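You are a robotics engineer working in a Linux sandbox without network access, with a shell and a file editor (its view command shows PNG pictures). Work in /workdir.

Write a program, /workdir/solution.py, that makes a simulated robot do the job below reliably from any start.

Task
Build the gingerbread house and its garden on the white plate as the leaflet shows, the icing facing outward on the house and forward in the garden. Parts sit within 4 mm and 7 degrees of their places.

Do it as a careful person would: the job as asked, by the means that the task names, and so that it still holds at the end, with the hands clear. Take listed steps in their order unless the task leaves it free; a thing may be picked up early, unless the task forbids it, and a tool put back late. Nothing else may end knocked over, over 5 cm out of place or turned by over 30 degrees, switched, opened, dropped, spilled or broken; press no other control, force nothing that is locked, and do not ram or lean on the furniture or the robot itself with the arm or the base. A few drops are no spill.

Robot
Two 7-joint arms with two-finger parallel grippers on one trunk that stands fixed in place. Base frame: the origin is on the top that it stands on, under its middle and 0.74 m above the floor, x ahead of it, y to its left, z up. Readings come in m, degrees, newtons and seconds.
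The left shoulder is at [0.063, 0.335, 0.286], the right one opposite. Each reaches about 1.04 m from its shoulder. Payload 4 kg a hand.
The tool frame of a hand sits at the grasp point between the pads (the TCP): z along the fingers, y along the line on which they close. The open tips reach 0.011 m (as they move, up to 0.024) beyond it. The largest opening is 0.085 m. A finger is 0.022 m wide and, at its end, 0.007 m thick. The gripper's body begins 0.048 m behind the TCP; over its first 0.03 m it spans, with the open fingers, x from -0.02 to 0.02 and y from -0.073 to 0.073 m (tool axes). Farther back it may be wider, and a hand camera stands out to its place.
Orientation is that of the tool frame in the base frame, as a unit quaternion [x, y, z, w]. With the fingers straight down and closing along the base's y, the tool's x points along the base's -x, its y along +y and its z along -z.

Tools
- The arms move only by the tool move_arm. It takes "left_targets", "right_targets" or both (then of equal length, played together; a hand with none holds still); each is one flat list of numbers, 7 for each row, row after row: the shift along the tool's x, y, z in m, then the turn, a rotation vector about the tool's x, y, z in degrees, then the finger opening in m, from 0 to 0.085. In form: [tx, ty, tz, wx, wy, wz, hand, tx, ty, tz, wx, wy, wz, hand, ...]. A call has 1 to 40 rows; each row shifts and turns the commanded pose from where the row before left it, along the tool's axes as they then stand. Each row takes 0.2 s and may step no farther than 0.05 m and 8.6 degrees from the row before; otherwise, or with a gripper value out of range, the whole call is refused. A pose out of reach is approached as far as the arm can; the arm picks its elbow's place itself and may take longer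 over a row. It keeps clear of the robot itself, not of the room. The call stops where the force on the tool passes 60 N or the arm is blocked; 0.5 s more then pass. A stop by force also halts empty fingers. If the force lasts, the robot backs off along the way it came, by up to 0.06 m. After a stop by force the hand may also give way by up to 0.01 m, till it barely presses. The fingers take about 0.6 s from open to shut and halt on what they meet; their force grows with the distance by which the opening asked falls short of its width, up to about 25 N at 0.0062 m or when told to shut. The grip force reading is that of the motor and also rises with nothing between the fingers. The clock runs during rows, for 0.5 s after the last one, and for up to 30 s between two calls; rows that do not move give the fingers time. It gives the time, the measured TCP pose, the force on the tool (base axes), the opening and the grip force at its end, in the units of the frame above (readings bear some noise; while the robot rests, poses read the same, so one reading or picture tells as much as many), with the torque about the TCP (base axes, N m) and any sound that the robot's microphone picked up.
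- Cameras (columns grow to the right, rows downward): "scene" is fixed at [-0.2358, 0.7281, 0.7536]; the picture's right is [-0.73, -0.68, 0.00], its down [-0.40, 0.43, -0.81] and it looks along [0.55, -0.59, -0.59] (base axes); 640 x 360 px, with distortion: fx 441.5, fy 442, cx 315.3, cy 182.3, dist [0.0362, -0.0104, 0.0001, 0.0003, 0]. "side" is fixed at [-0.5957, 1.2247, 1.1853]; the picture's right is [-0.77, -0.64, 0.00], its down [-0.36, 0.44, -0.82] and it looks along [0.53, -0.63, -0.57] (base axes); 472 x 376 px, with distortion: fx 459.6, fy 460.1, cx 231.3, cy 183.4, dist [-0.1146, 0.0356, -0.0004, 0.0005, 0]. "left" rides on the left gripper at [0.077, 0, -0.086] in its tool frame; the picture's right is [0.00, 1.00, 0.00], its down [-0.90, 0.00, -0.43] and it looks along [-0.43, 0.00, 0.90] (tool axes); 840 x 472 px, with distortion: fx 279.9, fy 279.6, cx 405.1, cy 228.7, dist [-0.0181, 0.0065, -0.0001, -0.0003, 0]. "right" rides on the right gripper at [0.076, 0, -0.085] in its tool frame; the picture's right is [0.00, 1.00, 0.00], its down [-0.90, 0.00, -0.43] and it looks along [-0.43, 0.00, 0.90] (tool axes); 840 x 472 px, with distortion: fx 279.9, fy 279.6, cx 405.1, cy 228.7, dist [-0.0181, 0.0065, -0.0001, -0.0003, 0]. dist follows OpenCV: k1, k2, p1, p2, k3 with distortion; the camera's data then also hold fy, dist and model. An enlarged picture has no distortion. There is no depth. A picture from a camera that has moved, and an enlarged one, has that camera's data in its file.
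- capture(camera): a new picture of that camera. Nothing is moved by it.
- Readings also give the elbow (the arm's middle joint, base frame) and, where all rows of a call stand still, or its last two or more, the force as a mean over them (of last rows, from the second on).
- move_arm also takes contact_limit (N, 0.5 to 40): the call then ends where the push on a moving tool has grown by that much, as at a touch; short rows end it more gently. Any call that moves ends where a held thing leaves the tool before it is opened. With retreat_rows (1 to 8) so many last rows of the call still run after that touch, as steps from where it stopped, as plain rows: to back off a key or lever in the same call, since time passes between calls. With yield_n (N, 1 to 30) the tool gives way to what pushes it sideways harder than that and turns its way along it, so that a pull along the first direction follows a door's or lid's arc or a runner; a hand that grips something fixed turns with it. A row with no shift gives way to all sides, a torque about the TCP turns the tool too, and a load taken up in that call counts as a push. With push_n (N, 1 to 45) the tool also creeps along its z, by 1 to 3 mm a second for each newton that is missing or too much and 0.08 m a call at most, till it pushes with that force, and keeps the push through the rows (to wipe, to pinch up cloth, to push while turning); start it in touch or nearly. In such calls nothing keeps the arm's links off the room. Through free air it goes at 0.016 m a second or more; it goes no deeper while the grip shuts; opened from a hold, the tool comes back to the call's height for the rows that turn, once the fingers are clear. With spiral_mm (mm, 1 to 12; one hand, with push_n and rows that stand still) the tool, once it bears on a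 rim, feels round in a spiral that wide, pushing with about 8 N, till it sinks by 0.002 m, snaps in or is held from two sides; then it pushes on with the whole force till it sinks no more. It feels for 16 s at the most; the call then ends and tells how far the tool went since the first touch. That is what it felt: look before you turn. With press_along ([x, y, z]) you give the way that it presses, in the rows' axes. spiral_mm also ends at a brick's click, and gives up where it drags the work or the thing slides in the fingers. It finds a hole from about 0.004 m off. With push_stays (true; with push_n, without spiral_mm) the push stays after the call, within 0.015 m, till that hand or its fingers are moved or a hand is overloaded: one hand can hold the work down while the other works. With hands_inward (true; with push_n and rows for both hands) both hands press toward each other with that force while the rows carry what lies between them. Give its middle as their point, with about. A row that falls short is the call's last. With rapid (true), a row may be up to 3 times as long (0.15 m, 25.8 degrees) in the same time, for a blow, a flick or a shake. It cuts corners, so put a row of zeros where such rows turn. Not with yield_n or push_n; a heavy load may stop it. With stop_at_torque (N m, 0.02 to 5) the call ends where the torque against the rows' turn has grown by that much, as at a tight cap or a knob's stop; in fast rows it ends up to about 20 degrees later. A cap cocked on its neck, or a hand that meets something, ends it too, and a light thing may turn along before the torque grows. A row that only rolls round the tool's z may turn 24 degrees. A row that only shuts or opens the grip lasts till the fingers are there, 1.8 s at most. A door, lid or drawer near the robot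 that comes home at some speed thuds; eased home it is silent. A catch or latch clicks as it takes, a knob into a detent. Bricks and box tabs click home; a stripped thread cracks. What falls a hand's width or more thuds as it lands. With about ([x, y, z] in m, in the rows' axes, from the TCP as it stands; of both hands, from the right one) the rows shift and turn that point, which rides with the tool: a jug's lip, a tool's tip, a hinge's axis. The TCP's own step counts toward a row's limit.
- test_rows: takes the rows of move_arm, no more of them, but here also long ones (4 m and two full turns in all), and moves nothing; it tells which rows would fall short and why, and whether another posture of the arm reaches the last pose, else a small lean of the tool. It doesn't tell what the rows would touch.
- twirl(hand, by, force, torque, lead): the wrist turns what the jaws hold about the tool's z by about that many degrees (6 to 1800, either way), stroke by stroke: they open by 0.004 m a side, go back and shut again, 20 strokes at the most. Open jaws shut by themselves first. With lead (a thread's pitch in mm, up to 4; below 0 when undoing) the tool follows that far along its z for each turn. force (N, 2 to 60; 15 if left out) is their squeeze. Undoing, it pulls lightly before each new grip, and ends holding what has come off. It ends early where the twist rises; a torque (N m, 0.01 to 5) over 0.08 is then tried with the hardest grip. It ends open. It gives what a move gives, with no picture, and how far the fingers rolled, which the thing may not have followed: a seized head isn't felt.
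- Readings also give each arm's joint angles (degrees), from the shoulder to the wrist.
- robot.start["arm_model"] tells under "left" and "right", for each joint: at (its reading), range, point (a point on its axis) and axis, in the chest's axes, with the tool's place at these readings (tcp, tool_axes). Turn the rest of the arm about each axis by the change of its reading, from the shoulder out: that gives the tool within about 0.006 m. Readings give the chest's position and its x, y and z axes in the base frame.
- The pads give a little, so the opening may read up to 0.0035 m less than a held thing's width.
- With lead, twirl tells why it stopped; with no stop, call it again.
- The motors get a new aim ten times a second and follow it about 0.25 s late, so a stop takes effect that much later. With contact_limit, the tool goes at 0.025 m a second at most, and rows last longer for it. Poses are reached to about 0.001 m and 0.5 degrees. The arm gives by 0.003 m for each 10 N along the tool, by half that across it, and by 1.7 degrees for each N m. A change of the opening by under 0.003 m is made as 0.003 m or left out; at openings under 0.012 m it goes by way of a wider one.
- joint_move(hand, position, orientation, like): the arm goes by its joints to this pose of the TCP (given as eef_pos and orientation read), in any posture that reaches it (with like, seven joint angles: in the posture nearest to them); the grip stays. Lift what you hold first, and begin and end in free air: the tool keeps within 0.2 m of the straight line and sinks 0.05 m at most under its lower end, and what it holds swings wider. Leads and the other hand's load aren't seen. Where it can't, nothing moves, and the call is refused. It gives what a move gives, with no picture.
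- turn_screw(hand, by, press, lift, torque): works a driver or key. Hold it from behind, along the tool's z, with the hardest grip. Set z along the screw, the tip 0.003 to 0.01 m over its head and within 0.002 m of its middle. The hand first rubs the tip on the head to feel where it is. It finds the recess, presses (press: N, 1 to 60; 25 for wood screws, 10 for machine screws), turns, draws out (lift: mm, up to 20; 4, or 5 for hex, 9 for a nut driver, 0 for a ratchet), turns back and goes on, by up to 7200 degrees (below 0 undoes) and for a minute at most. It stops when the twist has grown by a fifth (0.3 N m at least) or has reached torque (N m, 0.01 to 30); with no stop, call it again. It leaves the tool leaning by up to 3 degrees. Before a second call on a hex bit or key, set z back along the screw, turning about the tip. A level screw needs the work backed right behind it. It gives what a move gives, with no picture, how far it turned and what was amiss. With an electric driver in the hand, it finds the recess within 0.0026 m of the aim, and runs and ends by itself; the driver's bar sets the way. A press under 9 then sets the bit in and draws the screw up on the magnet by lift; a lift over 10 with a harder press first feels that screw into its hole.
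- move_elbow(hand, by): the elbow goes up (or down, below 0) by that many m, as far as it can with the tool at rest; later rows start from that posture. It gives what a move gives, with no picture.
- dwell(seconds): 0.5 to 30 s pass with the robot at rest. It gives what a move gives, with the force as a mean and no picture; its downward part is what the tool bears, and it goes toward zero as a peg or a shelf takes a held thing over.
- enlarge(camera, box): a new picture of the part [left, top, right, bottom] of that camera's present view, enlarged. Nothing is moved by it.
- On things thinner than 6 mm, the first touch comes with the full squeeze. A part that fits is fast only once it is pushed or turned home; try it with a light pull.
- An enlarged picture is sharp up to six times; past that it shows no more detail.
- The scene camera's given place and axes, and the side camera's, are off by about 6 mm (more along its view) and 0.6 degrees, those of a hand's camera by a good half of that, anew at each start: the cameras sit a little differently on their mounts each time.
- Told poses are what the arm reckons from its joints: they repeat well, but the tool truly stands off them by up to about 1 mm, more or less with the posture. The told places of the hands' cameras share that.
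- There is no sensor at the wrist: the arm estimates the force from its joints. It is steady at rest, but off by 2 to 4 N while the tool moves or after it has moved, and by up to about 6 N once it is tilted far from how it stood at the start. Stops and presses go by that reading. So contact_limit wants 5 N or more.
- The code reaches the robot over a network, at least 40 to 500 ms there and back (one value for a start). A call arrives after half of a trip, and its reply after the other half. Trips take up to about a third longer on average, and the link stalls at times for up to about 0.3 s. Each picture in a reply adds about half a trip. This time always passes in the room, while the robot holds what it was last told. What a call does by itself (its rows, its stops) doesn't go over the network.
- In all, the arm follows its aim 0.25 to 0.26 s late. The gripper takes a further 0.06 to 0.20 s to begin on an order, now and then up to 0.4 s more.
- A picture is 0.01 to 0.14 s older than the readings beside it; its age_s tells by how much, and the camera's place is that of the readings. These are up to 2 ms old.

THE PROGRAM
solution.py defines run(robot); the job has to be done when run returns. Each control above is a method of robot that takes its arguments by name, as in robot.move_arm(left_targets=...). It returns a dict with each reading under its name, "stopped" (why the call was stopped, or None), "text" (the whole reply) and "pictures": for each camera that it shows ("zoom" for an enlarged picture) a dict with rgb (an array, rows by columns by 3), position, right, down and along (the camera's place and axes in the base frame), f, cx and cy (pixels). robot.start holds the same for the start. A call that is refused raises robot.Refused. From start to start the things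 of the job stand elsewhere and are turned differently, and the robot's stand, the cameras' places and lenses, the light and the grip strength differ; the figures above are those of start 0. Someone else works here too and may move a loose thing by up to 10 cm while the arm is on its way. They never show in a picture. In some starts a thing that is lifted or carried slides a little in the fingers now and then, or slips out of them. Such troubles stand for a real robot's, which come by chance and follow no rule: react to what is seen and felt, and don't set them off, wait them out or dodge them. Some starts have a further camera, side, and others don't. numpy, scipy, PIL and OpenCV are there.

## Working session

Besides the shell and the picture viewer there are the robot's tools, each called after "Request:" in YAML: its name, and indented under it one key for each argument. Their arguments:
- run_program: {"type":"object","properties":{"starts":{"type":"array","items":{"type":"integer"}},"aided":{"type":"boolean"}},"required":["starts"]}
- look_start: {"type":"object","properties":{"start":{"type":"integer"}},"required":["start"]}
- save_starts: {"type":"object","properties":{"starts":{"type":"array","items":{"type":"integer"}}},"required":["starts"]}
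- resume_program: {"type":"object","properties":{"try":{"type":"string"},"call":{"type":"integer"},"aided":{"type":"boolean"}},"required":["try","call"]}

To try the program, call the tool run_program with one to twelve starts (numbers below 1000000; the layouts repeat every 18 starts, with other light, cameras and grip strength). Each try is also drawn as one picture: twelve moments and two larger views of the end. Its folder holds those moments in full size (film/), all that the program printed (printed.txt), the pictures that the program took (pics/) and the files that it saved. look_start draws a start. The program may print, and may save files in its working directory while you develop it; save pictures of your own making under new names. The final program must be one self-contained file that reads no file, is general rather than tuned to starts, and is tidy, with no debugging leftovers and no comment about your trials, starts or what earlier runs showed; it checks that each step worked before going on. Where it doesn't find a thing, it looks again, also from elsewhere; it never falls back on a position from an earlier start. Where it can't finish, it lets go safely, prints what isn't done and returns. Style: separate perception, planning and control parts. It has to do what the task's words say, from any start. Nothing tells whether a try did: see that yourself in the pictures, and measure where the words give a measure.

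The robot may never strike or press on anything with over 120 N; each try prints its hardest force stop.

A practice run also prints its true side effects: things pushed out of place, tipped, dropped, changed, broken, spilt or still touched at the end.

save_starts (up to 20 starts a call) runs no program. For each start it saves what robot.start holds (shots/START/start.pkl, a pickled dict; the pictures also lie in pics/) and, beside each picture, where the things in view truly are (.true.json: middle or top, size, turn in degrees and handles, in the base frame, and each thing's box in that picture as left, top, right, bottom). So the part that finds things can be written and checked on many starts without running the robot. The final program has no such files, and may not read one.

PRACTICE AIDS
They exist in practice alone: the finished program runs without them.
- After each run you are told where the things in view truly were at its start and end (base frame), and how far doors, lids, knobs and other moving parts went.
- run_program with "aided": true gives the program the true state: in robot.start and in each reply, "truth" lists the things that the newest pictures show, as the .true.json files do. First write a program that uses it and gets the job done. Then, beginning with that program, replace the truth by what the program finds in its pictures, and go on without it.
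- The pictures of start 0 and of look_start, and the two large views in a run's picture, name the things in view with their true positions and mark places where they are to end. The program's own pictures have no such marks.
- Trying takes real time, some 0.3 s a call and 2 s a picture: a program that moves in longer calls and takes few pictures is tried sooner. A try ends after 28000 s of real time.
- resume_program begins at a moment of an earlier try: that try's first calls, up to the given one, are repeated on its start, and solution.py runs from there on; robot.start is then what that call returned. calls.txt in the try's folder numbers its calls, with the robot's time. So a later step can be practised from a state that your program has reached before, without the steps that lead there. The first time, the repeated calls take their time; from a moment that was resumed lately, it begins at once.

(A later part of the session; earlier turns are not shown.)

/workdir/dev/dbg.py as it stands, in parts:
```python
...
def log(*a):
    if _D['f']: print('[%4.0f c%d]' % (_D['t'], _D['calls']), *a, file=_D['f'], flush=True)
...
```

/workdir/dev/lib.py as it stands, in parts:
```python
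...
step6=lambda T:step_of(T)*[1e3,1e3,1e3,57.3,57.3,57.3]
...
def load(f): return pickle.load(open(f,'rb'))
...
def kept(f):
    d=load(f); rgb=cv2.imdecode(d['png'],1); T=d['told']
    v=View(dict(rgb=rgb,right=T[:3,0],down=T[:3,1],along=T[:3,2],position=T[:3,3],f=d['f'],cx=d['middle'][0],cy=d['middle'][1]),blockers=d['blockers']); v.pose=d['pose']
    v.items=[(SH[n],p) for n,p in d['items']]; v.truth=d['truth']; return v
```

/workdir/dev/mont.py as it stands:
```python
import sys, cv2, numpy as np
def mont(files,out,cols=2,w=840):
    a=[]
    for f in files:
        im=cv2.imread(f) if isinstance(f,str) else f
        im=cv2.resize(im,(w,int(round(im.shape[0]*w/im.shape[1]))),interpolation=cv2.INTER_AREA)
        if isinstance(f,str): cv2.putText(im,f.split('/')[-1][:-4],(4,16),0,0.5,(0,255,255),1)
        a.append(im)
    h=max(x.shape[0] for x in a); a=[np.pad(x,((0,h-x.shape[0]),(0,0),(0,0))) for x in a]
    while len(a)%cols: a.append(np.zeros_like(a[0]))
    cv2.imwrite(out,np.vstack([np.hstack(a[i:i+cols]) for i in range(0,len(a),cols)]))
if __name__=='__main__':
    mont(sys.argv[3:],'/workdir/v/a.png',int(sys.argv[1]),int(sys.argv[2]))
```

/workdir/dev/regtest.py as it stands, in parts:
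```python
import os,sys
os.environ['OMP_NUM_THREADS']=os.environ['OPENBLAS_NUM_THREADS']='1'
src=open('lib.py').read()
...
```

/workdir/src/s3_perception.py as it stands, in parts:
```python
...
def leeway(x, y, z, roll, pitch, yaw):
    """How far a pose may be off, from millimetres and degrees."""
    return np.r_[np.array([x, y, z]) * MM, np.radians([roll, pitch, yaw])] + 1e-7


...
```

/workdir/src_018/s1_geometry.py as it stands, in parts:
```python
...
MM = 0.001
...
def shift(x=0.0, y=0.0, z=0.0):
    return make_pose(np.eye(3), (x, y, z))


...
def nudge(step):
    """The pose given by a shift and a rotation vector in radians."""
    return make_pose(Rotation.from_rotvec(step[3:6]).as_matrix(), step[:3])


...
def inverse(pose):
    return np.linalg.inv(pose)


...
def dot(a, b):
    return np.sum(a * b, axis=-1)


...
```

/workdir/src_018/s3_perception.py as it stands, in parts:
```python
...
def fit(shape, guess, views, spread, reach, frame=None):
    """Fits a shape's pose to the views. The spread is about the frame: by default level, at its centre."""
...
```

View /workdir/v/a.png

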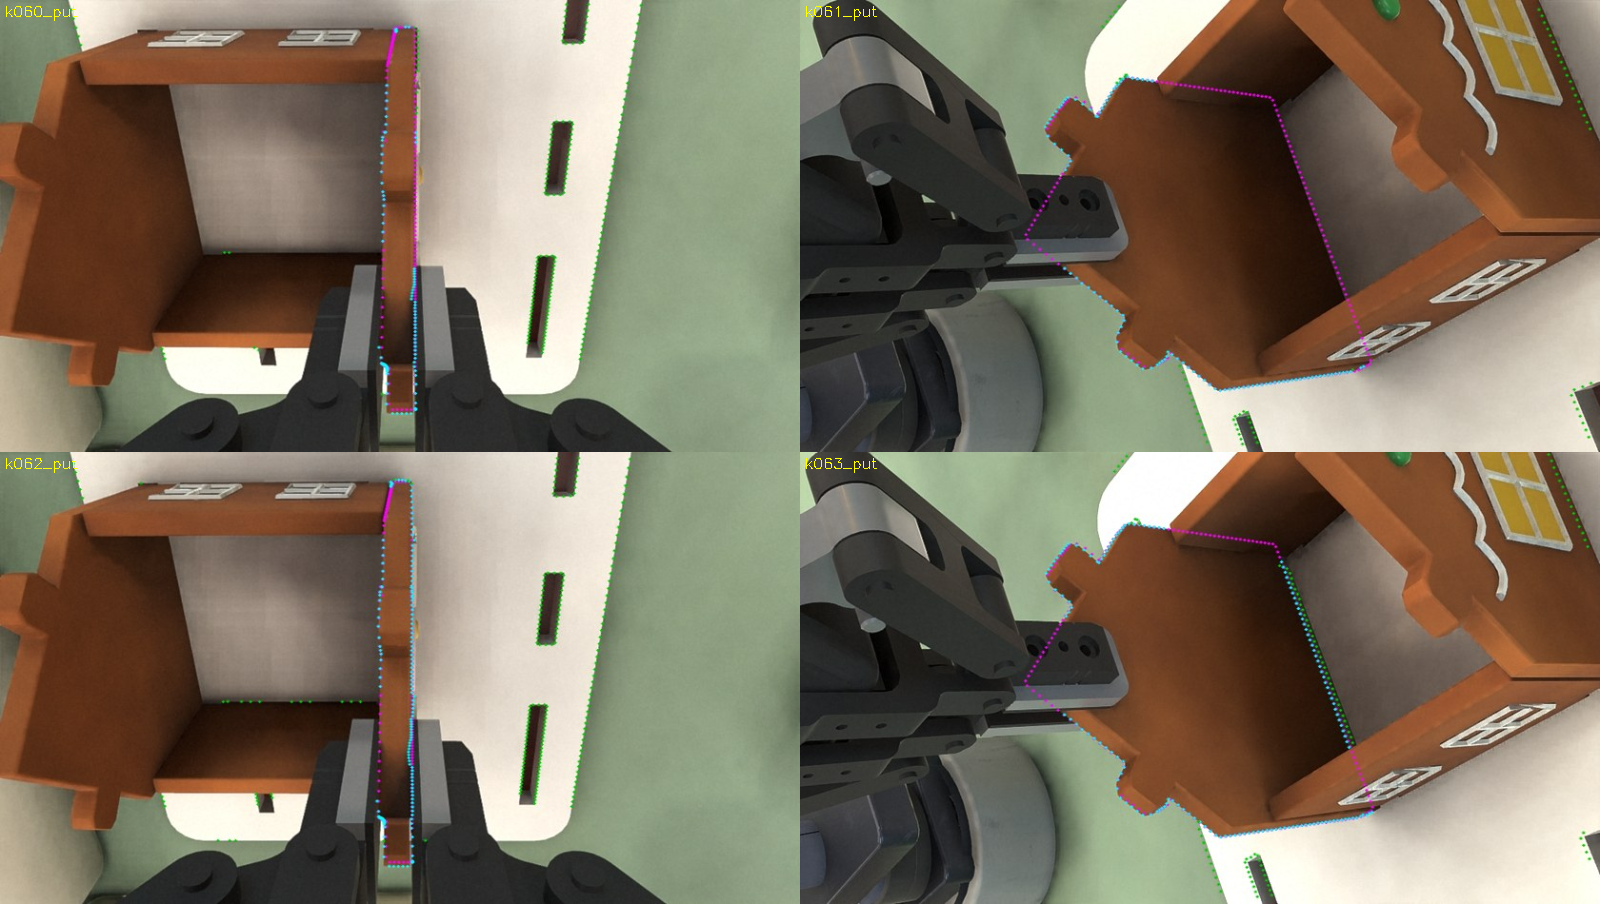

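```bash
cd /workdir/dev; cat > contact.py <<'EOF'
import re,glob,sys,numpy as np,collections
rows=[]
for f in sorted(glob.glob(sys.argv[1] if len(sys.argv)>1 else '/workdir/runs/01[78]_*/log.txt')):
    cur=[];part=None
    for l in open(f):
        m=re.search(r'== (.*) by',l)
        if m: part=m.group(1)
        m=re.search(r'h ([\d.]+) lag (\S+) push (\S+) \[(.*?)\]',l)
        if m:
            if abs(float(m.group(1))-12.5)<0.01: cur=[]
            cur.append((float(m.group(1)),float(m.group(2)),float(m.group(3)),*map(float,m.group(4).split())))
        m=re.search(r'enter rise (\S+) far (\S+)',l)
        if m and part in('tree','fence','side wall','window gable','door gable','gingerbread man') and len(cur)>1:
            rows.append((part,cur,float(m.group(1)),float(m.group(2)))); cur=[]
print(len(rows))
tab=collections.defaultdict(lambda:[0,0,0])
for part,cur,rise,far in rows:
    lag,push=cur[1][1:3]
    k=(int(np.digitize(lag,[0.3,0.6,0.9,1.2])),int(np.digitize(push,[1,2,3])))
    tab[k][0 if rise<1.9 and far<3.6 else 1 if rise<1.9 else 2]+=1
print('rows lag <.3 <.6 <.9 <1.2 more; cols push <1 <2 <3 more: in/pivot/blocked')
for i in range(5): print(['%3d/%2d/%2d'%tuple(tab[i,j]) for j in range(4)])
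for p in ('tree','fence','side wall','window gable','door gable','gingerbread man'):
    r=[x for x in rows if x[0]==p]
    ok=np.array([x[2]<1.9 and x[3]<3.6 for x in r]); e=np.array([x[1][1][3:] for x in r])
    print(p,len(r),'ok %.2f'%ok.mean(),'sd',e.std(0).round(2),'ok if |y|<.25: %.2f'%ok[abs(e[:,1])<.25].mean(),'|y|>.5: %.2f'%ok[abs(e[:,1])>.5].mean(),'|x|<.25 %.2f'%ok[abs(e[:,0])<.25].mean(),'|x|>.5 %.2f'%ok[abs(e[:,0])>.5].mean(), 'mean in',e[ok].mean(0).round(2)[:2],'out',e[~ok].mean(0).round(2)[:2] if (~ok).any() else '')
EOF
python3 contact.py 2>/dev/null
```

```text
173
rows lag <.3 <.6 <.9 <1.2 more; cols push <1 <2 <3 more: in/pivot/blocked
[' 54/ 0/ 3', ' 15/ 3/ 1', '  5/ 4/ 2', '  0/ 0/ 1']
[' 15/ 0/ 1', '  4/ 2/ 1', '  1/ 1/ 0', '  0/ 1/ 0']
['  4/ 1/ 1', '  0/ 2/ 2', '  1/ 2/ 4', '  0/ 4/ 4']
['  0/ 2/ 0', '  0/ 1/ 0', '  0/ 1/ 3', '  0/ 1/ 6']
['  0/ 0/ 0', '  0/ 0/ 0', '  0/ 0/ 5', '  0/ 0/15']
tree 40 ok 0.55 sd [0.48 0.44 0.73 0.22 0.17 0.17] ok if |y|<.25: 0.62 |y|>.5: 0.56 |x|<.25 0.63 |x|>.5 0.36 mean in [ 0.03 -0.05] out [0.03 0.12]
fence 31 ok 0.65 sd [0.28 0.35 0.42 0.17 0.16 0.17] ok if |y|<.25: 0.56 |y|>.5: 0.75 |x|<.25 0.74 |x|>.5 1.00 mean in [-0.   -0.02] out [ 0.11 -0.04]
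side wall 25 ok 0.96 sd [0.28 0.33 0.32 0.16 0.14 0.15] ok if |y|<.25: 0.92 |y|>.5: 1.00 |x|<.25 0.93 |x|>.5 1.00 mean in [-0.01  0.03] out [ 0.23 -0.09]
window gable 26 ok 0.46 sd [0.43 0.49 0.72 0.17 0.15 0.15] ok if |y|<.25: 0.70 |y|>.5: 0.25 |x|<.25 0.40 |x|>.5 0.57 mean in [ 0.18 -0.03] out [0.04 0.16]
door gable 39 ok 0.31 sd [0.43 0.47 0.59 0.16 0.14 0.18] ok if |y|<.25: 0.37 |y|>.5: 0.18 |x|<.25 0.25 |x|>.5 0.20 mean in [0.06 0.11] out [-0.01 -0.02]
gingerbread man 12 ok 0.75 sd [0.19 0.41 0.45 0.15 0.13 0.14] ok if |y|<.25: 0.67 |y|>.5: 0.33 |x|<.25 0.67 |x|>.5 nan mean in [0.01 0.09] out [0.04 0.06]
```

```bash
cd /workdir/dev; cat > bias.py <<'EOF'
import re,glob,sys,numpy as np,collections
np.set_printoptions(suppress=True,precision=2,linewidth=200)
res=collections.defaultdict(list)
for f in sorted(glob.glob(sys.argv[1] if len(sys.argv)>1 else '/workdir/runs/018_*/log.txt')):
    part=None;seq=[]
    for l in open(f):
        m=re.search(r'== (.*) by',l)
        if m: part=m.group(1); seq=[]; s=''
        m=re.search(r'h 9.9 lag (\S+) push (\S+) \[(.*?)\]',l)
        if m: e=np.array(m.group(3).split(),float)
        m=re.search(r'\] \[(.*?)\] from seat \[(.*?)\]',l)
        if m: ch=np.array(m.group(1).split(),float); fs=np.array(m.group(2).split(),float)
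        m=re.search(r'enter rise (\S+) far (\S+)',l)
        if m and part in sys.argv[2:]:
            ok=float(m.group(1))<1.9 and float(m.group(2))<3.6
            s+=' (%.1f %.1f)%s'%(e[0],e[1],'IN' if ok else 'p%.0f'%fs[4] if abs(fs[4])>1.8 else 'x')
            if ok: print(f.split('/')[3][-2:],part,s,'change',ch,'in slot',fs); res[part].append(np.r_[ch,fs])
for p,v in res.items(): print(p,np.mean(v,0),'\n',np.std(v,0))
EOF
python3 bias.py '/workdir/runs/018_*/log.txt' tree fence | cut -c1-220
```

```text
48 tree  (-0.1 0.9)x (0.5 -0.4)IN change [-0.49 -0.99  0.65 -1.02  0.03  0.49] in slot [ 0.32 -1.23  7.77 -1.24 -0.14  0.44]
48 tree  (-0.2 0.7)IN change [-0.61 -0.13  0.35 -0.46  1.71 -0.68] in slot [-0.54  0.27  8.76  0.    1.79 -0.81]
48 fence  (0.3 -0.2)p-3 (-0.2 0.1)x (-0.2 0.1)x (-0.1 -0.4)IN change [-0.38  0.59 -0.27  0.28  0.1  -0.25] in slot [ 0.03  0.09  8.43  0.09  0.25 -0.04]
48 fence  (0.4 0.3)IN change [-0.48 -0.3   0.45 -0.84 -0.16  0.09] in slot [ 0.1  -0.32  7.85 -0.71 -0.05 -0.05]
49 tree  (-0.5 -0.5)IN change [ 0.24 -0.38 -0.06 -0.49 -0.5  -0.47] in slot [ 0.35 -0.29  7.75 -0.74 -0.47 -0.19]
50 tree  (-0.4 0.2)x (-0.1 -0.9)IN change [-0.08 -0.23  0.6  -0.28  0.48  0.15] in slot [-0.57 -1.08  8.18 -0.6   0.48  0.29]
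50 tree  (-0.6 0.1)IN change [ 0.91  1.23 -0.06  0.81 -1.79  2.54] in slot [ 0.08  1.03  7.53  0.9  -1.68  2.66]
50 fence  (-0.2 0.1)x (-0.0 0.6)IN change [ 0.1   0.04  0.1   0.38 -0.05 -0.2 ] in slot [-0.09  0.17  7.9   0.45  0.02 -0.04]
50 fence  (-0.1 -0.1)IN change [ 0.04  0.5   0.25 -0.09 -0.22 -0.01] in slot [ 0.19  0.2   7.94  0.02  0.02 -0.06]
51 tree  (0.8 0.5)x (-0.1 -0.4)IN change [-0.4  -0.96 -0.72 -0.71  0.05  0.28] in slot [ 0.11 -1.01  6.78 -0.7   0.06  0.15]
51 tree  (-0.0 -0.2)IN change [ 0.38  0.92  0.53  1.22 -0.49  1.96] in slot [ 0.44  1.26  8.14  1.16 -0.7   2.09]
51 fence  (-0.1 0.0)IN change [-0.23 -0.47 -0.03 -0.34  0.01  0.15] in slot [ 0.06 -0.12  8.33 -0.31  0.09  0.43]
51 fence  (0.3 -0.1)p-6 (-0.1 -0.3)IN change [ 0.03 -0.4   0.31 -0.91 -0.03  0.16] in slot [-0.14 -0.79  8.04 -0.88  0.02 -0.11]
52 tree  (-0.7 0.4)x (0.0 0.1)x (-0.1 1.0)x (-0.1 0.1)p-2 (-0.9 0.3)p-2 (-0.1 0.2)IN change [-0.26 -0.67  0.05 -0.51  0.65  0.88] in slot [-1.26 -0.33  7.92 -0.42  0.78  0.68]
52 tree  (-0.0 -0.4)IN change [ 0.32 -1.01 -0.06 -0.55  0.26 -0.44] in slot [ 0.07 -0.73  7.43 -0.78  0.03 -0.55]
52 fence  (0.2 0.0)IN change [-0.27  0.14 -1.05 -0.16 -0.21  0.17] in slot [ 0.16 -0.04  6.99 -0.25 -0.07 -0.19]
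52 fence  (-0.3 -0.0)p4 (0.3 -1.1)IN change [ 0.38  0.28 -0.42 -0.3  -0.67 -0.28] in slot [ 0.23 -0.66  7.6  -0.58 -0.93 -0.19]
53 tree  (0.1 0.1)IN change [-0.15 -0.56  0.03 -0.41 -0.21  0.17] in slot [-0.06 -0.34  7.45 -0.4  -0.44 -0.12]
53 tree  (0.5 0.8)IN change [-0.35 -0.14  0.38  0.17 -0.37 -0.35] in slot [-0.17  0.08  9.09  0.18 -0.61 -0.04]
53 fence  (0.0 0.2)IN change [ 0.12  0.47  0.54  0.31  0.21 -0.22] in slot [-0.29  0.34  7.91  0.29  0.32 -0.34]
53 fence  (0.2 -0.5)IN change [-0.22  0.02 -0.2   0.09  0.32  0.14] in slot [ 0.06 -0.29  7.94 -0.06  0.21  0.03]
54 tree  (0.1 0.2)IN change [-0.04  0.11 -0.69 -0.61  1.99 -0.52] in slot [-0.59  0.19  7.44 -0.72  2.08 -0.57]
54 tree  (0.1 0.4)x (0.3 -0.5)IN change [ 0.15 -0.16  0.24 -0.29 -0.04 -0.59] in slot [ 0.   -0.77  7.76 -0.73 -0.12 -0.66]
54 fence  (0.5 0.4)x (0.1 0.2)p-4 (-0.0 -0.3)IN change [-0.2  -0.09 -0.22  0.02  0.06  0.07] in slot [ 0.09 -0.14  7.82 -0.06 -0.07 -0.07]
54 fence  (-0.0 0.4)IN change [ 0.24 -0.3   0.21 -0.41 -0.48 -0.22] in slot [ 0.14 -0.09  7.62 -0.52 -0.8  -0.2 ]
59 tree  (0.3 -0.0)IN change [ 0.32  0.28 -0.19  0.36 -0.56  0.57] in slot [ 0.32  0.24  7.64  0.56 -0.39  0.92]
59 tree  (0.2 0.0)IN change [ 0.45 -0.25  0.12 -0.87 -0.07  0.51] in slot [ 0.44 -0.65  8.19 -0.88 -0.23  0.57]
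59 fence  (-0.0 -0.3)IN change [-0.62  0.31  0.29  0.15  0.14  0.09] in slot [-0.29 -0.05  7.64 -0.01  0.14  0.26]
59 fence  (-0.3 0.1)IN change [ 0.89  0.66  0.09  0.4  -0.15 -0.02] in slot [ 0.03  0.41  7.85  0.59 -0.29 -0.03]
60 tree  (0.3 0.2)IN change [-0.38 -1.8  -0.06 -1.74  1.26 -1.36] in slot [ 0.03 -1.09  7.45 -1.66  0.97 -1.13]
60 tree  (0.6 0.5)x (0.2 0.3)IN change [-0.23 -0.15  0.04  0.11  0.01 -0.41] in slot [-0.01  0.35  7.78  0.38 -0.28 -0.39]
60 fence  (0.0 -0.2)x (0.5 -0.4)x (-0.2 -0.0)IN change [-0.72 -0.4  -2.76 -0.75  0.88  0.54] in slot [-0.95 -0.75  7.32 -0.53  0.82  0.55]
60 fence  (0.4 -0.6)p-7 (0.7 0.7)IN change [-0.32 -0.26  0.1  -0.01 -0.18 -0.16] in slot [-0.36  0.25  7.85 -0.03 -0.09  0.09]
61 tree  (0.0 -0.6)IN change [-0.54 -0.   -0.52  0.24  0.51  0.61] in slot [-0.44  0.15  7.27  0.27  0.55  0.32]
61 tree  (-0.0 -0.2)IN change [-0.35 -0.08  0.91 -0.66  0.52  1.9 ] in slot [-0.18  0.2   8.4  -0.89  0.35  1.92]
61 fence  (0.1 0.4)IN change [-0.15 -0.43 -0.33 -0.94  0.55  0.03] in slot [-0.09 -0.21  8.38 -1.15  0.71  0.11]
61 fence  (-0.0 0.2)IN change [ 0.3  -0.08  0.28 -0.03 -0.32 -0.1 ] in slot [ 0.32 -0.36  7.59 -0.15 -0.41 -0.06]
64 tree  (1.2 -0.3)x (-0.3 -0.2)IN change [-0.05 -0.03  0.14 -0.29  0.13 -0.47] in slot [-0.72  0.11  7.48 -0.14  0.41 -0.59]
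65 tree  (0.8 0.5)IN change [ 0.01  0.7  -0.01  0.3   0.39  0.25] in slot [-0.27  0.68  7.57  0.53  0.27  0.03]
65 tree  (-0.4 0.1)x (0.9 -0.6)x (0.7 -0.3)x (-0.8 0.2)IN change [ 0.19 -0.02 -0.02 -0.02 -0.6   0.2 ] in slot [-0.12 -0.02  8.41  0.01 -0.55  0.37]
65 fence  (-0.2 -0.1)IN change [ 0.25 -0.68  0.72 -0.95 -0.26  0.12] in slot [-0.19 -0.26  8.88 -0.95 -0.36  0.17]
65 fence  (-0.6 -0.1)IN change [ 0.7   0.25 -0.08  0.44 -0.74  0.09] in slot [ 0.26  0.29  7.35  0.4  -0.66 -0.03]
tree [-0.04 -0.2   0.08 -0.26  0.15  0.24 -0.13 -0.14  7.83 -0.27  0.1   0.24] 
 [0.37 0.65 0.4  0.62 0.8  0.92 0.42 0.67 0.51 0.7  0.81 0.94]
fence [-0.03 -0.01 -0.1  -0.18 -0.06  0.01 -0.04 -0.12  7.86 -0.22 -0.06  0.01] 
 [0.4  0.38 0.72 0.46 0.37 0.19 0.28 0.34 0.42 0.47 0.43 0.21]
```

```bash
cd /workdir/dev; cat > heldset.py <<'EOF'
import re
def measurements(run):
    """(part name, arm side, files, height, tries so far, state) for each fit of a held part"""
    states=sorted(glob.glob(run+'/state*.pkl'),key=lambda f:int(f.split('_c')[-1][:-4]))
    S=[load(f) for f in states]; files=[]; n=0; held=False
    for l in open(run+'/log.txt'):
        m=re.search(r'== (.*) by (\w+)',l)
        if m: name,side=m.groups(); n+=1; tries=0; held=True; done=False
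        if 'enter rise' in l: tries+=1
        if re.search(r'h (0.6|1.0|2.2) lag',l): held=False
        m=re.search(r'> (k\d+_put)',l)
        if m: files.append(run+'/'+m.group(1)+'.pkl')
        m=re.match(r'\[ *(\d+) c(\d+)\].*part q.*from seat \[(.*?)\]',l)
        if m:
            c=int(m.group(2)); before=[s for s in S if s['calls']<c]; s=before[-1] if before else S[0]
            fs=np.array(m.group(3).split(),float)
            if held: yield dict(name=name,side=side,files=files,seat=fs,tries=tries,state=s,built=s['built'] if before else {},key=(run[-2:],n))
            files=[]
EOF
cat > inhand.py <<'EOF'
exec(open('lib.py').read()); exec(open('heldset.py').read())
import collections
res=collections.defaultdict(list)
for run in sorted(glob.glob('../runs/018_*')):
    for m in measurements(run):
        if m['name'] not in ('tree','fence','side wall','window gable','door gable') or m['tries'] or not 12<m['seat'][2]<35: continue
        d=load(m['files'][0]); tool=d['told']@inverse(m['state']['arms'][m['side']][0])
        H=inverse(tool)@d['items'][0][1]; n=H[:3,1]*np.sign(H[1,1]); s=np.sign(H[1,1])
        spot=np.array([0,0,0.015]); y=dot(H[:3,3]-spot,n)
        res[m['name']].append((m['key'],m['side'],s,np.degrees(n[0]),np.degrees(n[2]),y/MM,H[1,3]/MM))
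for p,v in res.items():
    a=np.array([x[3:] for x in v]); s=np.array([x[2] for x in v])[:,None]
    pairs=np.array([a[i+1]-a[i] for i in range(len(v)-1) if v[i][0]==v[i+1][0]])
    print(p,len(v),'mean',a.mean(0),'signed mean',(a*s).mean(0),'sd',a.std(0),'repeat sd',pairs.std(0)/1.41)
by=collections.defaultdict(list)
for p,v in res.items():
    for x in v: by[x[0][0],x[1]].append(x[3:])
print(np.array([np.r_[np.mean(v,0),np.std(v,0)] for v in by.values()]))
EOF
python3 inhand.py
```

```text
window gable 24 mean [ 0.11 -0.12 -0.07  0.14] signed mean [ 0.06 -0.22 -0.21  0.19] sd [0.2  0.33 0.41 0.42] repeat sd [0.11 0.12 0.03 0.23]
side wall 48 mean [-0.04  0.04 -0.03 -0.06] signed mean [-0.06  0.04  0.04  0.02] sd [0.21 0.36 0.46 0.63] repeat sd [0.07 0.11 0.05 0.14]
door gable 24 mean [ 0.17 -0.02  0.02  0.04] signed mean [-0.14 -0.04  0.02  0.11] sd [0.27 0.38 0.38 0.76] repeat sd [0.11 0.16 0.04 0.29]
tree 50 mean [-0.01 -0.16 -0.06  0.12] signed mean [-0.17  0.06 -0.09 -0.17] sd [1.11 0.77 0.67 0.99] repeat sd [0.69 0.4  0.2  0.43]
fence 40 mean [ 0.01  0.07 -0.05 -0.08] signed mean [ 0.02  0.44  0.02 -0.22] sd [0.23 0.91 0.53 0.78] repeat sd [0.1  0.33 0.06 0.23]
[[ 0.27  0.03  0.5   0.32  0.09  0.76  0.12  0.59]
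 [ 0.07  0.1   0.21  0.1   0.19  0.1   0.09  0.18]
 [-0.08 -0.59 -0.72 -0.2   0.18  0.41  0.08  0.52]
 [ 0.16  0.23 -0.65 -0.71  0.11  0.45  0.05  0.33]
 [-0.03  0.07 -0.33 -0.37  0.11  0.49  0.09  0.61]
 [ 0.07 -0.04  0.18  0.32  0.27  0.25  0.11  0.42]
 [ 0.1  -0.6  -0.16  0.46  0.06  0.4   0.07  0.17]
 [-0.07 -0.07 -0.42 -0.19  0.29  0.62  0.16  0.82]
 [-0.19  0.19  0.22 -0.06  0.25  0.35  0.11  0.46]
 [ 0.13 -0.34 -0.02  0.35  0.26  0.34  0.05  0.32]
 [ 0.39 -0.66 -0.59  0.22  0.26  0.79  0.42  0.54]
 [ 0.35  0.07  0.64  0.62  0.55  0.72  0.08  0.65]
 [-0.7   0.35 -0.03 -0.39  0.56  0.34  0.32  0.23]
 [ 0.83 -0.89  0.36  1.38  0.64  0.46  0.11  0.57]
 [-0.06 -0.05 -0.05  0.02  0.63  0.61  0.13  0.62]
 [ 0.4   0.15  0.18  0.16  0.67  0.72  0.26  0.87]
 [-0.05 -0.08 -1.15 -0.91  0.78  0.81  0.12  0.76]
 [ 0.53 -0.71  0.12  0.7   0.65  0.74  0.1   0.68]
 [-0.03  0.15  0.91  0.76  0.51  0.59  0.33  0.55]
 [-0.29  0.32 -0.43 -0.62  0.73  0.48  0.21  0.42]
 [ 0.21  0.29  0.2  -0.12  0.67  0.24  0.15  0.36]
 [-0.41  0.17  0.3   0.12  0.56  0.25  0.21  0.27]
 [-0.05  0.42 -0.53 -0.97  0.19  0.28  0.18  0.17]
 [-0.94  0.37 -0.53 -0.94  0.85  0.25  0.12  0.36]]
```

```bash
cd /workdir/dev; cat > heldtest.py <<'EOF'
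import os,sys
os.environ['OMP_NUM_THREADS']=os.environ['OPENBLAS_NUM_THREADS']='1'
exec(open('lib.py').read()); exec(open('heldset.py').read()); cv2.setNumThreads(1)
import collections
def square(H,spot):
    n=H[:3,1]*np.sign(H[1,1]); w=np.cross(n,[0,1,0])
    return shift(*spot)@nudge(np.r_[0,0,0,w])@shift(*-spot)@H
VAR=[(None,0),(None,1),(0.3,0),(0.3,1),(0.1,0),(0.1,1),(0.03,1)]
out=[]
for run in sorted(glob.glob('../runs/018_*'))[int(sys.argv[1])::2]:
    lines=open(run+'/log.txt').read()
    for m in measurements(run):
        if m['name'] not in ('tree','fence','side wall','window gable','door gable') or not 12.6<m['seat'][2]<35 or len(m['files'])<2: continue
        i=lines.index(os.path.basename(m['files'][-1])[:-4]); rest=lines[i:i+2500].split('\n')
        if 'enter rise' in rest[2]: continue
        res=None
        if ' h 12.5' in rest[2] and ' h 9.9' in rest[3]:
            e=np.array(re.search(r'\[([^\[]*?)\] F',rest[3]).group(1).split(),float)
            r=re.search(r'enter rise (\S+) far (\S+)','\n'.join(rest))
            if r: res=(e,float(r.group(1))<1.9 and float(r.group(2))<3.6)
        views=[kept(f) for f in m['files']]; shape,old=views[0].items[0]
        tool=views[0].told@inverse(m['state']['arms'][m['side']][0]); plate=m['state']['plates'][m['side']]
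        spot=np.array([0,0,0.015]); frame=tool@shift(*spot); fits=[]
        for r,brown in VAR:
            vs=[copy.copy(v) for v in views]
            if brown:
                for v in vs: v.maps=dict(v.maps,biscuit=v.maps['brown'])
            guess=old if r is None else tool@square(inverse(tool)@old,spot)
            f=fit(shape,guess,vs,leeway(4,2,4,r or 2,5,r or 2),2*MM,frame)
            fits.append((step6(inverse(old)@f.pose),inverse(tool)@f.pose,f.quality))
        out.append((m['name'],m['key'],m['tries'],res,fits))
pickle.dump(out,open('/tmp/held%s.pkl'%sys.argv[1],'wb'))
EOF
(python3 heldtest.py 0 & python3 heldtest.py 1; wait) 2>&1 | tail -5; cat > heldcmp.py <<'EOF'
import pickle,numpy as np
np.set_printoptions(suppress=True,precision=2,linewidth=200)
o=pickle.load(open('/tmp/held0.pkl','rb'))+pickle.load(open('/tmp/held1.pkl','rb'))
for p in ('tree','fence','side wall','window gable','door gable'):
    r=[x for x in o if x[0]==p]; print(p,len(r))
    for k in range(len(r[0][4])):
        rep=np.array([(np.linalg.inv(a[4][k][1])@b[4][k][1])[:3,3]*1e3 for a,b in zip(r,r[1:]) if a[1]==b[1] and b[2]==0])
        t=[x for x in r if x[3]]; ok=np.array([x[3][1] for x in t]); off=np.array([x[3][0][:2]+x[4][k][0][:2] for x in t])
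        sc=np.abs(off[:,1]); auc=(sc[ok][:,None]<sc[~ok][None]).mean() if (~ok).any() else 0
        sc=np.abs(off).max(1); auc2=(sc[ok][:,None]<sc[~ok][None]).mean() if (~ok).any() else 0
        print('  ',k,'rep',rep.std(0)/1.41,'in mean',off[ok].mean(0),'sd',off[ok].std(0),'out mean',off[~ok].mean(0),'rms',np.sqrt((off[~ok]**2).mean(0)),'auc %.2f %.2f'%(auc,auc2),'q %.2f'%np.mean([x[4][k][2] for x in r]))
EOF
python3 heldcmp.py 2>/dev/null
```

```text
tree 69
   0 rep [0.22 0.51 0.36] in mean [ 0.05 -0.19] sd [0.36 0.44] out mean [0.01 0.01] rms [0.6  0.58] auc 0.56 0.66 q 0.78
   1 rep [0.22 0.57 0.43] in mean [ 0.06 -0.24] sd [0.35 0.46] out mean [0.02 0.05] rms [0.63 0.56] auc 0.47 0.61 q 0.78
   2 rep [0.2  0.2  0.24] in mean [ 0.01 -0.03] sd [0.37 0.33] out mean [0.08 0.03] rms [0.56 0.91] auc 0.79 0.78 q 0.77
   3 rep [0.21 0.22 0.28] in mean [ 0.02 -0.07] sd [0.37 0.36] out mean [0.08 0.01] rms [0.56 0.91] auc 0.77 0.76 q 0.77
   4 rep [0.21 0.08 0.27] in mean [ 0.07 -0.07] sd [0.33 0.55] out mean [ 0.16 -0.02] rms [0.63 1.2 ] auc 0.86 0.88 q 0.75
   5 rep [0.21 0.09 0.28] in mean [ 0.07 -0.08] sd [0.33 0.55] out mean [ 0.16 -0.03] rms [0.63 1.19] auc 0.86 0.87 q 0.75
   6 rep [0.21 0.06 0.27] in mean [ 0.06 -0.07] sd [0.32 0.59] out mean [ 0.18 -0.02] rms [0.65 1.23] auc 0.86 0.88 q 0.74
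fence 51
   0 rep [0.55 0.23 0.31] in mean [-0.   -0.01] sd [0.27 0.39] out mean [ 0.11 -0.06] rms [0.31 0.27] auc 0.45 0.44 q 0.91
   1 rep [0.55 0.23 0.31] in mean [-0.   -0.01] sd [0.27 0.39] out mean [ 0.11 -0.06] rms [0.31 0.27] auc 0.45 0.44 q 0.91
   2 rep [0.56 0.12 0.27] in mean [-0.01  0.06] sd [0.27 0.4 ] out mean [0.16 0.31] rms [0.39 0.88] auc 0.83 0.79 q 0.90
   3 rep [0.56 0.12 0.27] in mean [-0.01  0.06] sd [0.27 0.4 ] out mean [0.16 0.31] rms [0.39 0.88] auc 0.83 0.79 q 0.90
   4 rep [0.56 0.04 0.3 ] in mean [-0.01  0.18] sd [0.29 0.55] out mean [0.2  0.45] rms [0.45 1.12] auc 0.89 0.86 q 0.89
   5 rep [0.56 0.04 0.3 ] in mean [-0.01  0.18] sd [0.29 0.55] out mean [0.2  0.45] rms [0.45 1.12] auc 0.89 0.86 q 0.89
   6 rep [0.56 0.04 0.31] in mean [-0.01  0.2 ] sd [0.29 0.56] out mean [0.2  0.46] rms [0.46 1.14] auc 0.89 0.86 q 0.89
side wall 49
   0 rep [0.16 0.14 0.17] in mean [-0.02  0.07] sd [0.29 0.33] out mean [ 0.26 -0.08] rms [0.26 0.08] auc 0.25 0.33 q 0.88
   1 rep [0.16 0.14 0.17] in mean [-0.02  0.07] sd [0.29 0.33] out mean [ 0.26 -0.08] rms [0.26 0.08] auc 0.25 0.33 q 0.88
   2 rep [0.16 0.12 0.16] in mean [-0.02  0.08] sd [0.28 0.3 ] out mean [ 0.26 -0.  ] rms [0.26 0.  ] auc 0.00 0.38 q 0.88
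   3 rep [0.16 0.12 0.16] in mean [-0.02  0.08] sd [0.28 0.3 ] out mean [ 0.26 -0.  ] rms [0.26 0.  ] auc 0.00 0.38 q 0.88
   4 rep [0.17 0.06 0.15] in mean [-0.01  0.09] sd [0.26 0.32] out mean [0.24 0.23] rms [0.24 0.23] auc 0.58 0.25 q 0.88
   5 rep [0.17 0.06 0.15] in mean [-0.01  0.09] sd [0.26 0.32] out mean [0.24 0.23] rms [0.24 0.23] auc 0.58 0.25 q 0.88
   6 rep [0.18 0.03 0.14] in mean [-0.    0.09] sd [0.26 0.41] out mean [0.22 0.37] rms [0.22 0.37] auc 0.54 0.46 q 0.88
window gable 38
   0 rep [0.14 0.24 0.4 ] in mean [ 0.14 -0.03] sd [0.39 0.37] out mean [0.03 0.16] rms [0.41 0.58] auc 0.76 0.68 q 0.91
   1 rep [0.14 0.24 0.4 ] in mean [ 0.14 -0.03] sd [0.39 0.37] out mean [0.03 0.16] rms [0.41 0.58] auc 0.76 0.68 q 0.91
   2 rep [0.13 0.12 0.49] in mean [ 0.14 -0.05] sd [0.39 0.37] out mean [0.02 0.05] rms [0.42 0.77] auc 0.77 0.67 q 0.91
   3 rep [0.13 0.12 0.49] in mean [ 0.14 -0.05] sd [0.39 0.37] out mean [0.02 0.05] rms [0.42 0.77] auc 0.77 0.67 q 0.91
   4 rep [0.18 0.12 0.46] in mean [ 0.1  -0.13] sd [0.38 0.4 ] out mean [ 0.16 -0.11] rms [0.47 0.95] auc 0.74 0.71 q 0.90
   5 rep [0.18 0.12 0.46] in mean [ 0.1  -0.13] sd [0.38 0.4 ] out mean [ 0.16 -0.11] rms [0.47 0.95] auc 0.74 0.71 q 0.90
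   6 rep [0.17 0.08 0.53] in mean [ 0.06 -0.29] sd [0.4  0.54] out mean [ 0.4  -0.35] rms [1.25 1.14] auc 0.64 0.65 q 0.88
door gable 52
   0 rep [0.19 0.36 0.42] in mean [0.06 0.13] sd [0.37 0.39] out mean [-0.02 -0.03] rms [0.48 0.51] auc 0.57 0.61 q 0.83
   1 rep [0.19 0.36 0.42] in mean [0.06 0.13] sd [0.37 0.39] out mean [-0.02 -0.03] rms [0.48 0.51] auc 0.57 0.61 q 0.83
   2 rep [0.16 0.28 0.41] in mean [0.07 0.15] sd [0.36 0.42] out mean [-0.04  0.03] rms [0.48 0.53] auc 0.55 0.61 q 0.83
   3 rep [0.16 0.28 0.41] in mean [0.07 0.15] sd [0.36 0.42] out mean [-0.04  0.03] rms [0.48 0.53] auc 0.55 0.61 q 0.83
   4 rep [0.13 0.11 0.39] in mean [0.05 0.19] sd [0.39 0.62] out mean [-0.09  0.28] rms [0.53 0.74] auc 0.54 0.62 q 0.83
   5 rep [0.13 0.11 0.39] in mean [0.05 0.19] sd [0.39 0.62] out mean [-0.09  0.28] rms [0.53 0.74] auc 0.54 0.62 q 0.83
   6 rep [0.1  0.04 0.35] in mean [0.01 0.25] sd [0.52 0.86] out mean [-0.07  0.51] rms [0.55 1.  ] auc 0.59 0.64 q 0.80
```

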